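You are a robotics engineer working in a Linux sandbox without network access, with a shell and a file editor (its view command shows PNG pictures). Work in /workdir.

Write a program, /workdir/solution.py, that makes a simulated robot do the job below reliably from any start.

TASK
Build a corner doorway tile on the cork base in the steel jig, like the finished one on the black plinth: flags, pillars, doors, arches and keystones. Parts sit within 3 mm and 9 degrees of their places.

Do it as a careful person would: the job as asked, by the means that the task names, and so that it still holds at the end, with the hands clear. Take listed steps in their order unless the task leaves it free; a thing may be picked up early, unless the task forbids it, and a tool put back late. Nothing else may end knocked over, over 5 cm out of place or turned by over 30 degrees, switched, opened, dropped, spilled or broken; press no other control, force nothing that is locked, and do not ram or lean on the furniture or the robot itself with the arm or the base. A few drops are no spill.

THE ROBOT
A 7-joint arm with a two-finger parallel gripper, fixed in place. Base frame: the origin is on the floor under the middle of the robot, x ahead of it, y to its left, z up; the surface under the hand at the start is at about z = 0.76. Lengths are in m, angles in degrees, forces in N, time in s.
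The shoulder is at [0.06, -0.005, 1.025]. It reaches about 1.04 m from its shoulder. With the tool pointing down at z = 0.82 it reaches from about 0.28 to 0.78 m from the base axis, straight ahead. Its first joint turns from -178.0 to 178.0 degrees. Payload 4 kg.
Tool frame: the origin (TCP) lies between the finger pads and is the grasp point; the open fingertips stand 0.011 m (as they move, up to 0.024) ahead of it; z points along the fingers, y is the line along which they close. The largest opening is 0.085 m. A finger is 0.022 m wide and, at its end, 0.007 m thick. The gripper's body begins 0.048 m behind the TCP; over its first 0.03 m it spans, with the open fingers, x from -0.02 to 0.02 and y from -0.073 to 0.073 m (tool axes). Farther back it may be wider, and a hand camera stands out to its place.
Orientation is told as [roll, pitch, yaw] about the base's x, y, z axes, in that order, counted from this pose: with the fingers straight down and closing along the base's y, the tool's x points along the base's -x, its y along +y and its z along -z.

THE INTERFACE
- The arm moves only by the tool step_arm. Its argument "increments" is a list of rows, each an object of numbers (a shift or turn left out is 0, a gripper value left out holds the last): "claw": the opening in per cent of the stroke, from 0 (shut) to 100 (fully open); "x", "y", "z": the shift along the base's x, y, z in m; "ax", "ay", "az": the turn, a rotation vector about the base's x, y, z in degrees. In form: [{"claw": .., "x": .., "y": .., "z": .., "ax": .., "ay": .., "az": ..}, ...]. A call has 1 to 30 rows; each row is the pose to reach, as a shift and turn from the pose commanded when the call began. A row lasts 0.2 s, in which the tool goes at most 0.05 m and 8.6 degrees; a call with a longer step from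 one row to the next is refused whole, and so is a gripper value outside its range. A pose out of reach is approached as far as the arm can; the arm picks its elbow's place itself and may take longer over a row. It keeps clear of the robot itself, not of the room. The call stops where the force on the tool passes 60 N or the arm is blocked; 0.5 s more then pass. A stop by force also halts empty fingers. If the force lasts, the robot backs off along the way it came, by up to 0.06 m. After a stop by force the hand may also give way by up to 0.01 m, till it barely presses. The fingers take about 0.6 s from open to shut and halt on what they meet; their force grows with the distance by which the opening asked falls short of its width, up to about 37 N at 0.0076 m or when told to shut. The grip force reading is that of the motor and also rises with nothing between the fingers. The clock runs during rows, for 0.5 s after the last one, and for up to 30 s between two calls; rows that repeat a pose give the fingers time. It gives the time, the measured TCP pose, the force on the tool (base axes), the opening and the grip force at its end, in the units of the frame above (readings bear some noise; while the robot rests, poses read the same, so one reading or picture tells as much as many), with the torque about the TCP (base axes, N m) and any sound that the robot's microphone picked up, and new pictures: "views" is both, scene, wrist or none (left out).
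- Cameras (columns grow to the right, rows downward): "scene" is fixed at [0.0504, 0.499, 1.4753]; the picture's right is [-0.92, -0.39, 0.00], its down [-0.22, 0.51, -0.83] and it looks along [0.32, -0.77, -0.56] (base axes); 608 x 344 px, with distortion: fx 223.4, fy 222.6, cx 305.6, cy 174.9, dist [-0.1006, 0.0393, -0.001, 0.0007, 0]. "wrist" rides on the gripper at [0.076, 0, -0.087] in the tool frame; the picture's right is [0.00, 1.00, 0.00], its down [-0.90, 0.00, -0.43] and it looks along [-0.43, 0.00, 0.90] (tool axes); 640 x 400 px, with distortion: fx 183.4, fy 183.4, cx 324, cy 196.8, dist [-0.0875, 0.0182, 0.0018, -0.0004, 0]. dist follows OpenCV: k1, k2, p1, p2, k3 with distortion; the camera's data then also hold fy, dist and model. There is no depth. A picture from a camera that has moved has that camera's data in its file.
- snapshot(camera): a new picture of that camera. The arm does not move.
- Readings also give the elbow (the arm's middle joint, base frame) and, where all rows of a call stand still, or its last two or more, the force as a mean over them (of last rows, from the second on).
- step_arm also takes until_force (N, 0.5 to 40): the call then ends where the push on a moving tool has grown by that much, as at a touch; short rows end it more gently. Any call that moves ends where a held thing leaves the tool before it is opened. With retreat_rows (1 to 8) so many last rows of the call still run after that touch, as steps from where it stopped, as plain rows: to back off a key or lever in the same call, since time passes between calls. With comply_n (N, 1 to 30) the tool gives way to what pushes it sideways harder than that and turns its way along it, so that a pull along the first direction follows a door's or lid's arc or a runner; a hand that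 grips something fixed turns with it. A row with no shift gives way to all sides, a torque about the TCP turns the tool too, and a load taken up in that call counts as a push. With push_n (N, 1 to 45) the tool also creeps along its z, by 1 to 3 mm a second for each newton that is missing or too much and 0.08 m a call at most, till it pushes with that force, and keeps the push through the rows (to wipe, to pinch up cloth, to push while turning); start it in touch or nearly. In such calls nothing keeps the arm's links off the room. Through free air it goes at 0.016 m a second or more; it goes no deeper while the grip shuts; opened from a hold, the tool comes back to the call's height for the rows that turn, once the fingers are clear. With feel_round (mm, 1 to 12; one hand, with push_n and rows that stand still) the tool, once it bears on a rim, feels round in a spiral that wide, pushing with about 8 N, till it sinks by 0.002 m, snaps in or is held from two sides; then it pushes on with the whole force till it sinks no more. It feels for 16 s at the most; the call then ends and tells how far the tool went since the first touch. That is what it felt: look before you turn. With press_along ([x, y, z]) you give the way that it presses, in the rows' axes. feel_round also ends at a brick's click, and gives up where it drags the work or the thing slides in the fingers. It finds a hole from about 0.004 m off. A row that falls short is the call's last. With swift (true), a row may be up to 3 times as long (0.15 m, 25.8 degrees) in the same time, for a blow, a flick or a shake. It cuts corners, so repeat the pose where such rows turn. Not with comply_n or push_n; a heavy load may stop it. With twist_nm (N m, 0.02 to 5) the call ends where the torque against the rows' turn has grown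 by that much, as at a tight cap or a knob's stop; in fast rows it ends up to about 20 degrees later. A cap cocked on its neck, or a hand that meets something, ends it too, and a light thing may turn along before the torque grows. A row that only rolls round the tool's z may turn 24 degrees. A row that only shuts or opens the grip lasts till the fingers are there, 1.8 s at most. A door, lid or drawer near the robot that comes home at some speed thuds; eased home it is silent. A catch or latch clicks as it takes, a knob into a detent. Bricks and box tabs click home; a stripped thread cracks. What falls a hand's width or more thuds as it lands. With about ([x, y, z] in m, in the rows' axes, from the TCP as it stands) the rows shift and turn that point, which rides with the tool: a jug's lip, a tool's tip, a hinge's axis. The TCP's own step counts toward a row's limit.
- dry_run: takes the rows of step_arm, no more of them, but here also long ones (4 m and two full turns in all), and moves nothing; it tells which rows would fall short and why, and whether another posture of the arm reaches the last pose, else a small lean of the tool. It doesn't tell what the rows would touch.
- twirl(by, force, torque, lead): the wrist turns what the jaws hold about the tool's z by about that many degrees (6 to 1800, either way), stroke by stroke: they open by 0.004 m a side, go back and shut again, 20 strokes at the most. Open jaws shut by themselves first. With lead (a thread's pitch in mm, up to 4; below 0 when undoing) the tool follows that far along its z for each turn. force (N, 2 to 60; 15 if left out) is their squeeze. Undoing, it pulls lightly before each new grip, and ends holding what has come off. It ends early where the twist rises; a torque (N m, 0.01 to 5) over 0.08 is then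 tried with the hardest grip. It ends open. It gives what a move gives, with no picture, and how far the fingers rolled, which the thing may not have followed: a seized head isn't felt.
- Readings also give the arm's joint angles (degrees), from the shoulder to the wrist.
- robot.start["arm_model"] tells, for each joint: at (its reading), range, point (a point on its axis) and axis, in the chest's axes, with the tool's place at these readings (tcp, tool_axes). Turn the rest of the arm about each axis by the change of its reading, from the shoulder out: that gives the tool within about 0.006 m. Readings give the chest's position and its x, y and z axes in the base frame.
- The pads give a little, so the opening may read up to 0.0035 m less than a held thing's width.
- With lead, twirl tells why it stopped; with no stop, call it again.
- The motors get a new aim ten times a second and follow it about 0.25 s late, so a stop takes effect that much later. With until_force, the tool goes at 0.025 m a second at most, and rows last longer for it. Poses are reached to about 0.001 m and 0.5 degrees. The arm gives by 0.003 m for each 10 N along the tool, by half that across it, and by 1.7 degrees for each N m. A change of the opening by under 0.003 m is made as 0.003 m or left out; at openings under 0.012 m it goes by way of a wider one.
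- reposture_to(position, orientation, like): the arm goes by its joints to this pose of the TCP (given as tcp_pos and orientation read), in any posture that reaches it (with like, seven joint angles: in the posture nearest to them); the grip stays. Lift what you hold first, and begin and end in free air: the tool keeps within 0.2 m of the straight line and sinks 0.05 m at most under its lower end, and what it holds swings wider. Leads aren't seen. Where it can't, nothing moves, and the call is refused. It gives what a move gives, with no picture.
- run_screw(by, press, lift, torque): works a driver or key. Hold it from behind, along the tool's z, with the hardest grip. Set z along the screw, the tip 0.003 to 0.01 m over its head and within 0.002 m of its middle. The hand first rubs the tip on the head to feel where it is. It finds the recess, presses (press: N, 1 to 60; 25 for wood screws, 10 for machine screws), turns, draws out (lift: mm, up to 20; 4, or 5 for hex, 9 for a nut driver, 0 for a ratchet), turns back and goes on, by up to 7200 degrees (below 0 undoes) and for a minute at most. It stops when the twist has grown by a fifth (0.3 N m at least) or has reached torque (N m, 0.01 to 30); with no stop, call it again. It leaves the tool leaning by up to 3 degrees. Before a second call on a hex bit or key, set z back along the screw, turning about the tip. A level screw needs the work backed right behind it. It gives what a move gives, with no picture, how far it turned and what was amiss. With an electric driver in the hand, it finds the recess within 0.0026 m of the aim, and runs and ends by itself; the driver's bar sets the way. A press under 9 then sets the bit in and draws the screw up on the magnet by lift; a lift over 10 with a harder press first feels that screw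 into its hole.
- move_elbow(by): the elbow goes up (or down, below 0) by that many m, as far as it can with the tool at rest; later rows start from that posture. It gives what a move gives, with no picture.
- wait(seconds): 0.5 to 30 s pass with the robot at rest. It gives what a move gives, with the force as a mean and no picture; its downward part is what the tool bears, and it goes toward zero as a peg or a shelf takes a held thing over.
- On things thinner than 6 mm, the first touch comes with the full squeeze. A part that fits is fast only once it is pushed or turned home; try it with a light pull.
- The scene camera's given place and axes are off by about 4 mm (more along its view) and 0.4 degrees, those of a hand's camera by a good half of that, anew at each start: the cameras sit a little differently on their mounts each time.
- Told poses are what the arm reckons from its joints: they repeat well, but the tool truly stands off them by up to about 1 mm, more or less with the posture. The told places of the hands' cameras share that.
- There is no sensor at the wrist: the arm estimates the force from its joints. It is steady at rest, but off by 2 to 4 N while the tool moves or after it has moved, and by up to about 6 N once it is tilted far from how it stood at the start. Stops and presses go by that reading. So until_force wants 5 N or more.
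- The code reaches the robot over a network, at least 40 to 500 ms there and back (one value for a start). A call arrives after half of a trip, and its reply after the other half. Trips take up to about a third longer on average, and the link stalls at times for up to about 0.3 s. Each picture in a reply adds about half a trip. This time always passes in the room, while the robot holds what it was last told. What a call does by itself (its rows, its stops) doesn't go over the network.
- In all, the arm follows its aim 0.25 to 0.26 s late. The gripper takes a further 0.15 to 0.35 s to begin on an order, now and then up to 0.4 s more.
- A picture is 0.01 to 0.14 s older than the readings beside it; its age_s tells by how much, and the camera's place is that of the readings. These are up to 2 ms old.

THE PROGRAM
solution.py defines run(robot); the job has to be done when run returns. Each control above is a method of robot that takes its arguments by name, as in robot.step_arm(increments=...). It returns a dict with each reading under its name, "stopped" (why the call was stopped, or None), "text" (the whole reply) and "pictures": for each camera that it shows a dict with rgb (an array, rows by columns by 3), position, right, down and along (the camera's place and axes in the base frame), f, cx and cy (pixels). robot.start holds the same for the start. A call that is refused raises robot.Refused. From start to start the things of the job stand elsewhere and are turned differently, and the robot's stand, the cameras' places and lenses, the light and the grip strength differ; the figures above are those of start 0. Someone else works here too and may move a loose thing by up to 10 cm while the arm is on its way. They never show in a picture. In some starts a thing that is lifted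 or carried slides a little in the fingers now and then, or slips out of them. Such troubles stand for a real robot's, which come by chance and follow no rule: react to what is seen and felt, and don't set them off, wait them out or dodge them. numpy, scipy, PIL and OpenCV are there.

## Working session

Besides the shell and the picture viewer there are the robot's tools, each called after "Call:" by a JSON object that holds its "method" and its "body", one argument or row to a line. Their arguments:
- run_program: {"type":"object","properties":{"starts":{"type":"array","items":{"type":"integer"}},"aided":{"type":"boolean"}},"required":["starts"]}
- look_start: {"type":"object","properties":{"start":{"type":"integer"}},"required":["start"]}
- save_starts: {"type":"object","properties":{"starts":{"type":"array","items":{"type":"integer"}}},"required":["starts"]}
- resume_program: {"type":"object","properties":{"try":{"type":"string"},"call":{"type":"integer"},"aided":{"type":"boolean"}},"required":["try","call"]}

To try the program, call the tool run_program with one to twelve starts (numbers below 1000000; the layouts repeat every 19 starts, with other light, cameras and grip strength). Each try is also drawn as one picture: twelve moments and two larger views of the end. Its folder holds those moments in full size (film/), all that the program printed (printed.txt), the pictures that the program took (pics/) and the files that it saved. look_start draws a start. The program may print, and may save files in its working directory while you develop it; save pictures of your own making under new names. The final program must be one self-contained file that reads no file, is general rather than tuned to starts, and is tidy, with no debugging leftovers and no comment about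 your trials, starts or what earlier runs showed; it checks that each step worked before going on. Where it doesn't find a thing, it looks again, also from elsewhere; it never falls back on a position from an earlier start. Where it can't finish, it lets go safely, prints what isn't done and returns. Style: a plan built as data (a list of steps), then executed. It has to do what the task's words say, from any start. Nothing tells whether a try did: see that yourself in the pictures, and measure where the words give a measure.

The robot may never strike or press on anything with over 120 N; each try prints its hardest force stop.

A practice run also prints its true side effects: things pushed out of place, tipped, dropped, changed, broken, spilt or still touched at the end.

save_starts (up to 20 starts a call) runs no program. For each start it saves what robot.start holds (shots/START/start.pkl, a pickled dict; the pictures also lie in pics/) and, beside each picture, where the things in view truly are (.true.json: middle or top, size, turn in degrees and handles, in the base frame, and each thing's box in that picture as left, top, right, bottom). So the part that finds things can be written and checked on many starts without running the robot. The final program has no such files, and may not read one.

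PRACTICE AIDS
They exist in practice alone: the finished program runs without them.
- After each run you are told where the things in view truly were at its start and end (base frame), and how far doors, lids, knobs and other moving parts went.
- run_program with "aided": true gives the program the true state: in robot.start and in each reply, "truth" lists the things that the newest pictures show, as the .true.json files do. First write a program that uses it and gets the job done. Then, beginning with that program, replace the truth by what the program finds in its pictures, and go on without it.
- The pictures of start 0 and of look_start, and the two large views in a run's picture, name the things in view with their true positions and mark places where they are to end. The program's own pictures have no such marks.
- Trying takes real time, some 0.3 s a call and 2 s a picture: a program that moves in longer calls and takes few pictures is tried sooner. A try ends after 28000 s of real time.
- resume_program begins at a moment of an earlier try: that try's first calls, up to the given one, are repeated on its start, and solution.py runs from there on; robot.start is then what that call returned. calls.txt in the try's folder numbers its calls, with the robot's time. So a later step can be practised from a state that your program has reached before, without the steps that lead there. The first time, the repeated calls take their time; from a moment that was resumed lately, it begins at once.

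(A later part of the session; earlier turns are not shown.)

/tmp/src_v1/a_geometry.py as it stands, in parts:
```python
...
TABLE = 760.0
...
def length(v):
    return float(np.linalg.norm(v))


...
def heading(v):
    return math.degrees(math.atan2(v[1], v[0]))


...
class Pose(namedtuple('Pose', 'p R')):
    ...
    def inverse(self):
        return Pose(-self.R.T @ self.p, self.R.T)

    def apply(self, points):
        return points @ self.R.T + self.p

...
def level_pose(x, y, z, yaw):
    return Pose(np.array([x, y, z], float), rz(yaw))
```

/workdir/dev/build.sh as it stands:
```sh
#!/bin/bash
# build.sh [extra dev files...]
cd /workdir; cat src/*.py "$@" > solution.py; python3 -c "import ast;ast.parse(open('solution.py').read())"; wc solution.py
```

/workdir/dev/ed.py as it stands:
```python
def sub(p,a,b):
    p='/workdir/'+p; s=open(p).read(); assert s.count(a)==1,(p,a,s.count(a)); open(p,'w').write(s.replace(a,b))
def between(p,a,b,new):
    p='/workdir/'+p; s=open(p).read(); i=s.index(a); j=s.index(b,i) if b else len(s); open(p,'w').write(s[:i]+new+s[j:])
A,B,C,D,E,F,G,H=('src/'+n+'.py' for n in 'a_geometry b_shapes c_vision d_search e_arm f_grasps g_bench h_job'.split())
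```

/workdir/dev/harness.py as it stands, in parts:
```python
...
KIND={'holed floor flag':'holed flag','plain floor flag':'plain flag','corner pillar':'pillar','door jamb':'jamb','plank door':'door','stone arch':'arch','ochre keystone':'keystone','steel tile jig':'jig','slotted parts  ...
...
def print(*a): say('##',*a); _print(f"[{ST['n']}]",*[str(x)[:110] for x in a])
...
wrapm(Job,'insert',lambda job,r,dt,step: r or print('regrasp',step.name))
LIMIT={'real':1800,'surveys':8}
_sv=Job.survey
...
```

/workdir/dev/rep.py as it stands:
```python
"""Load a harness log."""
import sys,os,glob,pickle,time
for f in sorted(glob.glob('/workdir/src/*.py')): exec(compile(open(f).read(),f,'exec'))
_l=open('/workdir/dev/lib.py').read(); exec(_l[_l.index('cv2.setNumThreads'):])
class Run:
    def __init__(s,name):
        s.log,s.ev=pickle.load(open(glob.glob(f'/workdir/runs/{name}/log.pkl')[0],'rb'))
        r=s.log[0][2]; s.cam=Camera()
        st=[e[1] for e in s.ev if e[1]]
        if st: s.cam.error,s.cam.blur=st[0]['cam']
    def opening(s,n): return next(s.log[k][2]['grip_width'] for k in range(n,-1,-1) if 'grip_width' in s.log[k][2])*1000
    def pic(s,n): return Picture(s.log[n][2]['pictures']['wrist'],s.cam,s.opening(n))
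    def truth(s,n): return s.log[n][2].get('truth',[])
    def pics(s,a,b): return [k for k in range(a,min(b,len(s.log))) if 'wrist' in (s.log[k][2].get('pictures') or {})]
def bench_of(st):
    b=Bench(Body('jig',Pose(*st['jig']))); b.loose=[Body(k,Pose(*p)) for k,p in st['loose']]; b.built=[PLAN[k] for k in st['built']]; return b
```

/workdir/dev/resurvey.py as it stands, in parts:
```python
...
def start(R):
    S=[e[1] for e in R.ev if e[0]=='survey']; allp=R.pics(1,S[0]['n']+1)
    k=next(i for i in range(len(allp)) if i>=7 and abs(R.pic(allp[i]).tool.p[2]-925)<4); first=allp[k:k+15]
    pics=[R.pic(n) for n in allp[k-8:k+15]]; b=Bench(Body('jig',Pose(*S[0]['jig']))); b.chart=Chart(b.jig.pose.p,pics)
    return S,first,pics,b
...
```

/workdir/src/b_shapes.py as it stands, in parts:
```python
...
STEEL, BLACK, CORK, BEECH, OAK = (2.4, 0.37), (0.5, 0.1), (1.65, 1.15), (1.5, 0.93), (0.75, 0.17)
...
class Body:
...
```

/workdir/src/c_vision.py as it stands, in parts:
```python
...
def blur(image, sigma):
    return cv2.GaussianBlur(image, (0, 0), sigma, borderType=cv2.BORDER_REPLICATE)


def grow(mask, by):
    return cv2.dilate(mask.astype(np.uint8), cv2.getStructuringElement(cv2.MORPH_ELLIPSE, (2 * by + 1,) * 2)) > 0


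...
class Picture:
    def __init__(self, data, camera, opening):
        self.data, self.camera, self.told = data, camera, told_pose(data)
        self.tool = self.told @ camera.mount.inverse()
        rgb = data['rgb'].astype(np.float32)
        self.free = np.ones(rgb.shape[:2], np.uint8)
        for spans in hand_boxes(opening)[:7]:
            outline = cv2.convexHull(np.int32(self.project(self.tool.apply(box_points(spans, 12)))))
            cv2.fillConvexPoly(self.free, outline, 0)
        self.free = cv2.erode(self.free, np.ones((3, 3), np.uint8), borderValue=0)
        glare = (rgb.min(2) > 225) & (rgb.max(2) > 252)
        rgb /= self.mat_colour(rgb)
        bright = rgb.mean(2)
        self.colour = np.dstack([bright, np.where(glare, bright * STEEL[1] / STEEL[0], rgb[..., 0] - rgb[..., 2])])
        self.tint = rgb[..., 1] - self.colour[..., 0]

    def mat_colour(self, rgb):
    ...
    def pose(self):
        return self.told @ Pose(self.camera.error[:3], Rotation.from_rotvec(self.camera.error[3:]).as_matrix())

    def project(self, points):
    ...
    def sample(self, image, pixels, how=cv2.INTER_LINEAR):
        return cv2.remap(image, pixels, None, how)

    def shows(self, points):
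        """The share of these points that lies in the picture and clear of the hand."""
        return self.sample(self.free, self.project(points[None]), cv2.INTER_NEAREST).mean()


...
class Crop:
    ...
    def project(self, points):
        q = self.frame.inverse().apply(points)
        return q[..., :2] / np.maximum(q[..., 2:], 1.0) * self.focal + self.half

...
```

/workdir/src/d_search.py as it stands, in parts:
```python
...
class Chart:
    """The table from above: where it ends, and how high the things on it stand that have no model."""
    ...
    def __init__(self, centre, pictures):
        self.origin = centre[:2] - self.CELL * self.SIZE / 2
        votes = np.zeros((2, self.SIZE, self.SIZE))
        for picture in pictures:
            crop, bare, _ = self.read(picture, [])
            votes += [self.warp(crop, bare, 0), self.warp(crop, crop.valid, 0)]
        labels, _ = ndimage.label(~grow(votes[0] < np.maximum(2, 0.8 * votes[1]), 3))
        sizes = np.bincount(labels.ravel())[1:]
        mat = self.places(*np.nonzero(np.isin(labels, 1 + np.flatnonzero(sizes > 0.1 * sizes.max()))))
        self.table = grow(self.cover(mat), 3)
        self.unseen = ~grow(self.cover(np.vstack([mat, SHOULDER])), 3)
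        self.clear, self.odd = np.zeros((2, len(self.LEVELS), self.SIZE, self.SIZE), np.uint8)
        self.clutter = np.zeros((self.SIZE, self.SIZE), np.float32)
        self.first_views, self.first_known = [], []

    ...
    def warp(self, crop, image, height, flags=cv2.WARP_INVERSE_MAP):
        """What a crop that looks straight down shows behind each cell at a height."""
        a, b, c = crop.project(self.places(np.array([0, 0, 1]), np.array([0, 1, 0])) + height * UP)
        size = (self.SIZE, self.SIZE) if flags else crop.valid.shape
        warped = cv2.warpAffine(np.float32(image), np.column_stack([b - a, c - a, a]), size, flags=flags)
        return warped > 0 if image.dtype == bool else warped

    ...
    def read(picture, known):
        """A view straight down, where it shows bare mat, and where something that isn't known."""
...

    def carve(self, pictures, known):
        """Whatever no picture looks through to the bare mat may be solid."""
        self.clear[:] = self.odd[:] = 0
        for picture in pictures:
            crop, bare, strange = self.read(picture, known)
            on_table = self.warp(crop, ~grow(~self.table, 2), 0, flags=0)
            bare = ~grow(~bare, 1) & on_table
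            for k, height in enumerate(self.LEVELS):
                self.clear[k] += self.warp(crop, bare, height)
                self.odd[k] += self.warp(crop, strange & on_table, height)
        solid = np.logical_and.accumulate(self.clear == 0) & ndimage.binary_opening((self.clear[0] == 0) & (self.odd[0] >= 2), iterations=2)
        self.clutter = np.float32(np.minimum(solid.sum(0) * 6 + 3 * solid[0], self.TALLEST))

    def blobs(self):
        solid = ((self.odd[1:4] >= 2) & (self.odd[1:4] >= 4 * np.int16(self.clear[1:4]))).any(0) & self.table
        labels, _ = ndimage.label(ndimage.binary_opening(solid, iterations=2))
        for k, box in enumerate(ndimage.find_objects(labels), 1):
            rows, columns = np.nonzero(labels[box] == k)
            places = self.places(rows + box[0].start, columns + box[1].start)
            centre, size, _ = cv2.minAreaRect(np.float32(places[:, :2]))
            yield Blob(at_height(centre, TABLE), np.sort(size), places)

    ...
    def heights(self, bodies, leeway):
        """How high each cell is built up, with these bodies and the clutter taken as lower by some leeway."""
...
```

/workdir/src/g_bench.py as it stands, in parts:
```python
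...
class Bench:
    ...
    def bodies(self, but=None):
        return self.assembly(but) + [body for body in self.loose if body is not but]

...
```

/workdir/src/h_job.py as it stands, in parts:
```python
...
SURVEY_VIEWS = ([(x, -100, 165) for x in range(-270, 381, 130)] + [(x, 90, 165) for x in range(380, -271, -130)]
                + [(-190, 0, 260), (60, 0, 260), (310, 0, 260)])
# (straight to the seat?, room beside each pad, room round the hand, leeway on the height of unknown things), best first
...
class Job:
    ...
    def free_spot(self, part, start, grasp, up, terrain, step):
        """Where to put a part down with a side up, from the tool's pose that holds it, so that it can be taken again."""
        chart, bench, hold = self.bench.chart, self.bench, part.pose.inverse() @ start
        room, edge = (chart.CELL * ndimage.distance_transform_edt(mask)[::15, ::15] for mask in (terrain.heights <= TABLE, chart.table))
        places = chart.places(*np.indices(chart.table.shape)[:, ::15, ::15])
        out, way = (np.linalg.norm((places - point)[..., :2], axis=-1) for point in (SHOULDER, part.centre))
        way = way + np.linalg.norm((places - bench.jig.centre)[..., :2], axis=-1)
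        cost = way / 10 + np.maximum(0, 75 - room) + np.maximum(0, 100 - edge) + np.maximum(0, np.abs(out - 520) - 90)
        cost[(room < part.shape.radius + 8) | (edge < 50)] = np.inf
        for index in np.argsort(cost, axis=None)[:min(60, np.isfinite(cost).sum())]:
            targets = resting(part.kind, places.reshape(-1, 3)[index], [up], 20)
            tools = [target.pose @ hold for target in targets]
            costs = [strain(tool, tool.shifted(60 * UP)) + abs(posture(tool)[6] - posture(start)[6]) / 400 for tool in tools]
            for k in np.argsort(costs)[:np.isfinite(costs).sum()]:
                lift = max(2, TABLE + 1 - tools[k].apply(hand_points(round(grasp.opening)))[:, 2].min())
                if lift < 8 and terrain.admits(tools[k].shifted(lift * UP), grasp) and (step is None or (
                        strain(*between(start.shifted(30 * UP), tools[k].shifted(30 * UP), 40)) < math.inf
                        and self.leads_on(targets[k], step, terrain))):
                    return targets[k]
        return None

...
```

```bash
cd /workdir; export OMP_NUM_THREADS=1 OPENBLAS_NUM_THREADS=1; python3 - <<'E'
exec(open('dev/ed.py').read())
between(D,"    def carve","    def blobs",'''    def carve(self, pictures, known):
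        """Whatever no picture looks through to the bare mat may be solid; what is out of view stays as it was."""
        self.clear[:] = self.odd[:] = 0
        views = np.zeros_like(self.clear[0])
        for picture in pictures:
            crop, bare, strange = self.read(picture, known)
            on_table = self.warp(crop, ~grow(~self.table, 2), 0, flags=0)
            bare = ~grow(~bare, 1) & on_table
            views += self.warp(crop, crop.valid, self.LEVELS[0])
            for k, height in enumerate(self.LEVELS):
                self.clear[k] += self.warp(crop, bare, height)
                self.odd[k] += self.warp(crop, strange & on_table, height)
        solid = np.logical_and.accumulate(self.clear == 0)
        occupied = ndimage.binary_opening(solid[0] & (self.odd[0] >= 2), iterations=2) | (solid[0] & (views < 2) & (self.clutter > 0))
        self.clutter = np.float32(occupied * np.minimum(solid.sum(0) * 6 + 3, np.where(self.clutter > 0, self.clutter, self.TALLEST)))

''')
sub(D,"self.clutter = np.zeros((self.SIZE, self.SIZE), np.float32)","self.clutter = np.float32(self.TALLEST * self.table)")
sub(H,"[(-190, 0, 260), (60, 0, 260), (310, 0, 260)]","[(-190, 100, 260), (60, 100, 260), (310, 100, 260)]")
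E
cat > dev/maps.py <<'E'
LIB=1; exec(open('/workdir/dev/resurvey.py').read())
ims=[]
for name in sys.argv[1:]:
    R=Run(name); S,first,pics,b=start(R); b0=bench_of(S[0]); ch=b.chart
    T={(t['name'],tuple(t['centre'])):t for n in range(S[0]['n']) for t in R.truth(n)}.values()
    for P in (pics,[R.pic(n) for n in first]):
        ch.carve(P,b0.bodies())
        im=cv2.applyColorMap(np.uint8(np.clip(ch.heights(b0.bodies(),0)-TABLE,0,160)*1.5),cv2.COLORMAP_JET); im[~ch.table]//=2
        for t in T:
            if 'size' in t and t['name'] not in KIND:
                a,c,_=np.array(t['size'])*500; k=level_pose(*np.array(t['centre'])*1000,t['yaw']).apply(np.array([[a,c,0],[a,-c,0],[-a,-c,0],[-a,c,0]]))
                cv2.polylines(im,[np.int32((k[:,:2]-ch.origin)/2)],True,(255,255,255),1)
        M=cv2.getRotationMatrix2D((300,300),heading(b0.jig.pose.R[:,0]),1); ims.append(cv2.warpAffine(im,M,(600,600))[170:480])
cv2.imwrite('/tmp/a.png',np.vstack([np.hstack(ims[k:k+2]) for k in range(0,len(ims),2)]))
E
python3 dev/maps.py 016_start300 016_start301 016_start304
```

```text
(no output)
```

View /tmp/a.png

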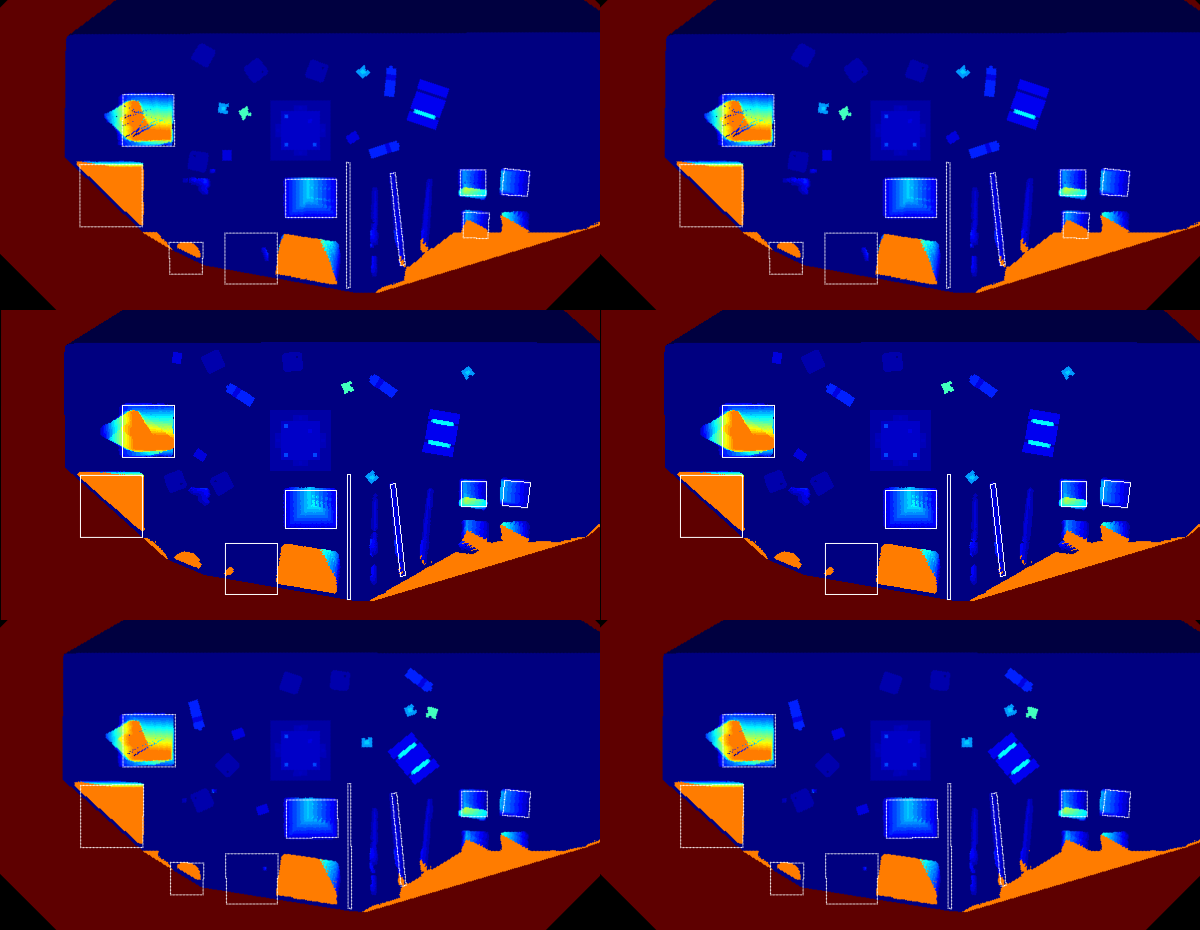

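```bash
cd /workdir; export OMP_NUM_THREADS=1 OPENBLAS_NUM_THREADS=1; cat > /tmp/t2.py <<'E'
LIB=1; exec(open('/workdir/dev/resurvey.py').read())
ims=[]
for name in ('016_start300','016_start304'):
    R=Run(name); S,first,pics,b=start(R); bowl=b.jig.pose.apply(np.array([-98,255,20]))
    V=sorted([p for p in pics if p.shows(bowl[None])>0],key=lambda p:length(p.pose.p-bowl))[:2]
    for v in V:
        c,bare,strange=Chart.read(v,[]); ims.append(v.data['rgb'][...,::-1].copy()); print(name,v.sample(v.colour,v.project(bowl[None,None]+np.array([[[0,0,0],[20,0,0],[-20,0,0],[0,30,0],[0,-30,0]]]))).round(2).tolist())
    print([ (t['name'],t['size']) for t in {t['name']:t for n in range(S[0]['n']) for t in R.truth(n)}.values() if t['name'] not in KIND and 'size' in t])
cv2.imwrite('/tmp/a.png',np.vstack([np.hstack(ims[k:k+2]) for k in range(0,len(ims),2)]))
E
python3 /tmp/t2.py
```

```text
016_start300 [[[0.7099999785423279, -0.05999999865889549], [0.6000000238418579, -0.05000000074505806], [0.6100000143051147, -0.029999999329447746], [0.8399999737739563, -0.05000000074505806], [0.0, 0.0]]]
016_start300 [[[0.8500000238418579, -0.07000000029802322], [0.6600000262260437, -0.029999999329447746], [0.9900000095367432, -0.10000000149011612], [0.7699999809265137, -0.09000000357627869], [0.5699999928474426, -0.009999999776482582]]]
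[('finished sample tile', [0.104, 0.104, 0.115]), ('rough plaster cast', [0.102, 0.076, 0.013]), ('stirring rod', [0.25, 0.007, 0.007]), ('plaster mixing bowl', [0.104, 0.101, 0.061]), ('open tile box', [0.125, 0.125, 0.035]), ('single doorway tile', [0.051, 0.051, 0.059]), ('primed floor tile', [0.051, 0.051, 0.009]), ('grey floor tile', [0.051, 0.051, 0.009]), ('yellow stippling brush', [0.185, 0.01, 0.01]), ('basing gravel tub', [0.066, 0.064, 0.065])]
016_start304 [[[0.8299999833106995, -0.10000000149011612], [0.6299999952316284, -0.05999999865889549], [0.8999999761581421, -0.07999999821186066], [0.8399999737739563, -0.07999999821186066], [0.5899999737739563, -0.05999999865889549]]]
016_start304 [[[1.190000057220459, -0.05000000074505806], [0.5600000023841858, -0.03999999910593033], [0.6100000143051147, -0.029999999329447746], [0.8199999928474426, -0.07000000029802322], [0.5799999833106995, -0.07999999821186066]]]
[('finished sample tile', [0.104, 0.104, 0.115]), ('rough plaster cast', [0.102, 0.076, 0.013]), ('stirring rod', [0.25, 0.007, 0.007]), ('plaster mixing bowl', [0.104, 0.101, 0.061]), ('open tile box', [0.125, 0.125, 0.035]), ('single doorway tile', [0.051, 0.051, 0.059]), ('grey floor tile', [0.051, 0.051, 0.009]), ('yellow stippling brush', [0.185, 0.01, 0.01]), ('basing gravel tub', [0.066, 0.064, 0.065])]
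```

View /tmp/a.png

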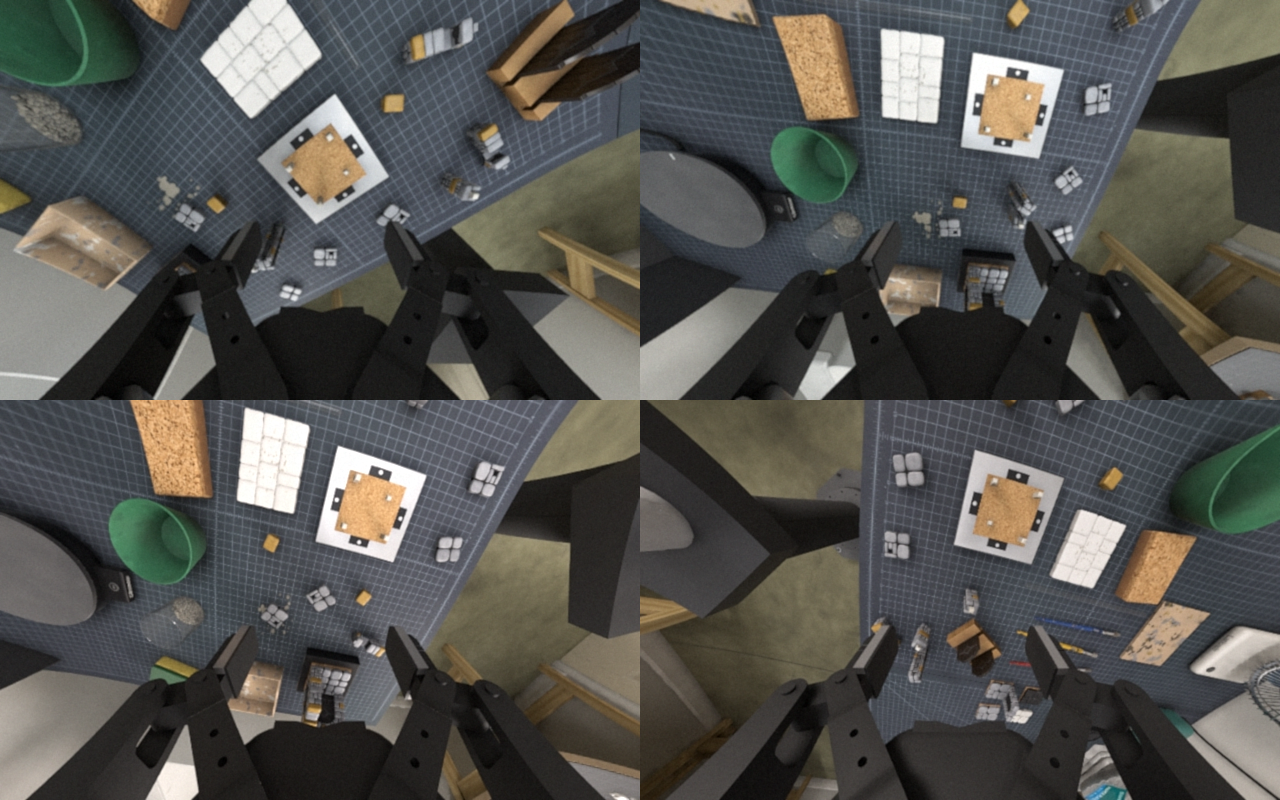

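```bash
cd /workdir; export OMP_NUM_THREADS=1 OPENBLAS_NUM_THREADS=1; grep -n "tint" src/[a-h]*.py dev/*.py | cut -c1-150; cat > /tmp/t2.py <<'E'
LIB=1; exec(open('/workdir/dev/resurvey.py').read())
ims=[]
for name in ('016_start300','016_start304'):
    R=Run(name); S,first,pics,b=start(R); rod=b.jig.pose.apply(np.array([95,120,3]))
    V=sorted([p for p in pics if p.shows(rod[None])>0],key=lambda p:length(p.pose.p-rod))[:2]
    for v in V:
        u=v.project(rod[None])[0].astype(int); im=cv2.getRectSubPix(v.data['rgb'][...,::-1].copy(),(160,120),tuple(map(float,u))); ims.append(cv2.resize(im,None,fx=3.5,fy=3.5,interpolation=cv2.INTER_CUBIC))
    print([(t['name'],b.jig.pose.inverse().apply(np.array(t['centre'])*1000).round()) for t in {t['name']:t for n in range(S[0]['n']) for t in R.truth(n)}.values() if t['name'] not in KIND and 'size' in t])
cv2.imwrite('/tmp/a.png',np.vstack([np.hstack(ims[k:k+2]) for k in range(0,len(ims),2)]))
E
python3 /tmp/t2.py
```

```text
src/c_vision.py:47:        self.tint = rgb[..., 1] - self.colour[..., 0]
[('finished sample tile', array([-305.,  -20.,   58.])), ('rough plaster cast', array([ 20., 135.,   6.])), ('stirring rod', array([ 94., 190.,   3.])), ('plaster mixing bowl', array([-100.,  255.,   30.])), ('open tile box', array([-380.,  130.,   17.])), ('single doorway tile', array([344., 104.,  29.])), ('primed floor tile', array([349., 190.,   4.])), ('grey floor tile', array([429., 104.,   4.])), ('yellow stippling brush', array([193., 177.,   4.])), ('basing gravel tub', array([-230.,  256.,   33.]))]
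[('finished sample tile', array([-304.,  -19.,   58.])), ('rough plaster cast', array([ 22., 136.,   6.])), ('stirring rod', array([ 97., 191.,   3.])), ('plaster mixing bowl', array([-98., 256.,  30.])), ('open tile box', array([-379.,  131.,   17.])), ('single doorway tile', array([347., 106.,  29.])), ('grey floor tile', array([432., 106.,   4.])), ('yellow stippling brush', array([196., 178.,   4.])), ('basing gravel tub', array([-229.,  257.,   33.]))]
```

View /tmp/a.png

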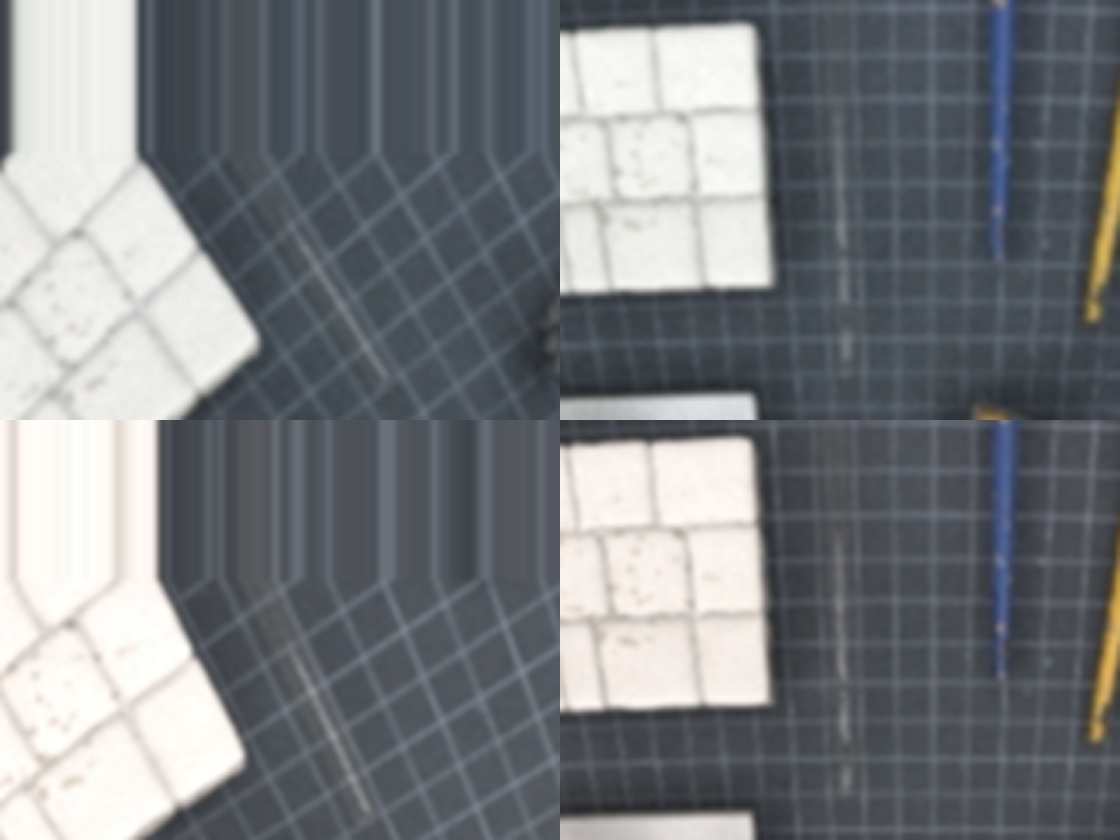

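```bash
cd /workdir; export OMP_NUM_THREADS=1 OPENBLAS_NUM_THREADS=1; python3 - <<'E'
exec(open('dev/ed.py').read())
sub(C,"""        self.colour = np.dstack([bright, np.where(glare, bright * STEEL[1] / STEEL[0], rgb[..., 0] - rgb[..., 2])])
        self.tint = rgb[..., 1] - self.colour[..., 0]
""","""        green = blur(rgb[..., 1] - 1.2 * bright, 1.0) > 0.03
        self.colour = np.dstack([bright, np.select([glare, green], [bright * STEEL[1] / STEEL[0], -0.4 * bright], rgb[..., 0] - rgb[..., 2])])
""")
sub(H,"[(-190, 100, 260), (60, 100, 260), (310, 100, 260)]","[(-190, 0, 260), (60, 0, 260), (310, 0, 260)]")
sub(H,"""        cost = way / 10 + np.maximum(0, 75 - room) + np.maximum(0, 100 - edge) + np.maximum(0, np.abs(out - 520) - 90)
""","""        among_tools = self.frame.inverse().apply(places)[..., 1] - 20
        cost = way / 10 + np.maximum(0, [75 - room, 100 - edge, np.abs(out - 520) - 90, among_tools]).sum(0)
""")
E
python3 dev/maps.py 016_start300 016_start301 016_start304; cat > /tmp/t3.py <<'E'
LIB=1; exec(open('/workdir/dev/resurvey.py').read())
for name in ['016_start30%d'%k for k in range(6)]:
    R=Run(name); tot=0; n=0
    for e in R.ev:
        if e[0]=='examine':
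            p=R.pic(R.pics(0,e[1]['n']+1)[-1]); b=Body(e[2][0],Pose(*e[2][1])); c=p.sample(p.colour,p.project(b.pose.apply(b.shape.skin)[None]))[0]
            tot+=(np.abs(c[:,1]+.4*c[:,0])<1e-3).mean(); n+=1
    print(name,tot/n,p.colour.dtype)
E
python3 /tmp/t3.py
```

```text
016_start300 0.0 float32
016_start301 0.0 float32
016_start302 1.9786307874950536e-05 float32
016_start303 0.0 float32
016_start304 0.0 float32
016_start305 0.0 float32
```

View /tmp/a.png

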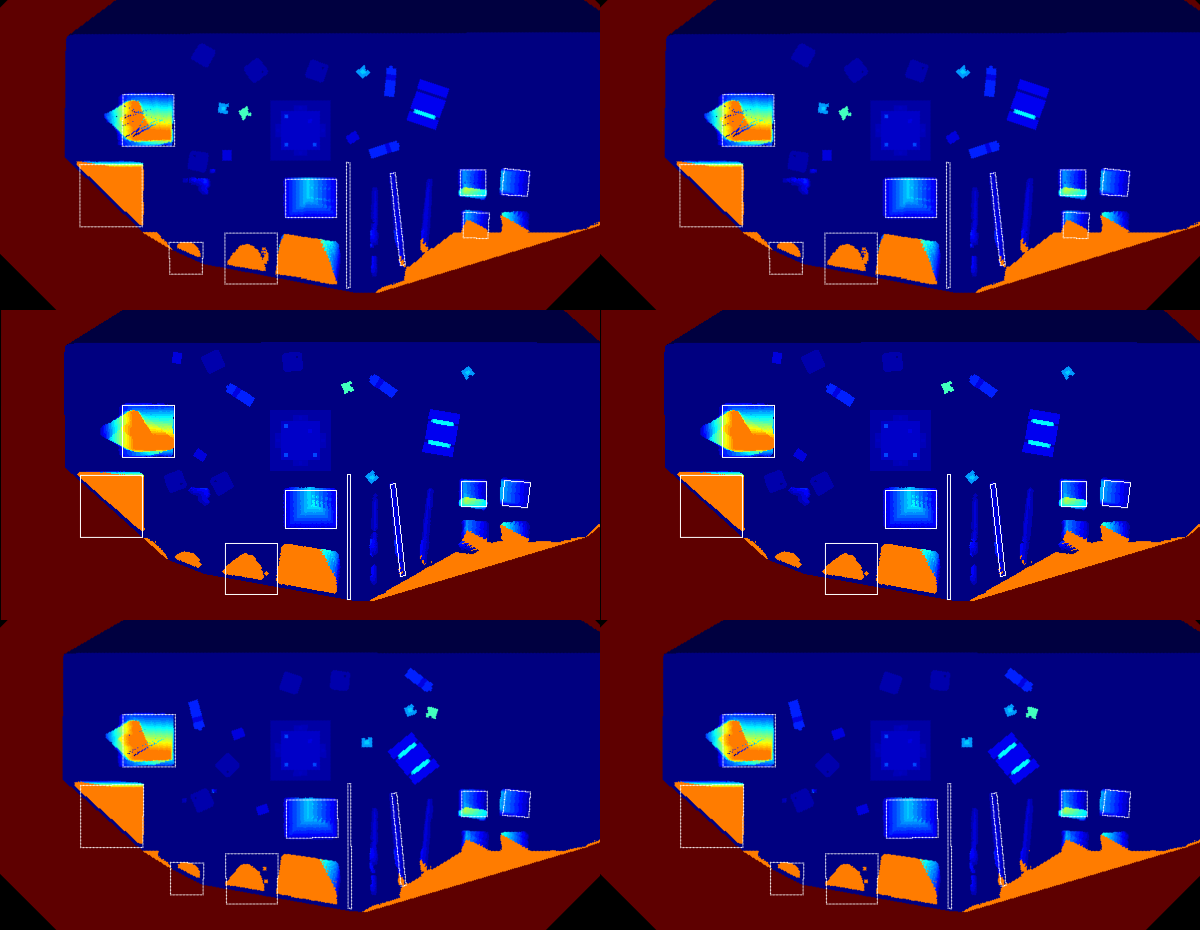

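```bash
cd /workdir; sed -i "s/LIMIT={'real':1800,'surveys':8}/LIMIT={'real':3600,'surveys':8}/" dev/harness.py; dev/build.sh dev/harness.py; du -sh runs; df -h /workdir | tail -1
```

```text
 1817  9986 98823 solution.py
5.2G	runs
/dev/vda        252G  9.1G   73G  12% /
```

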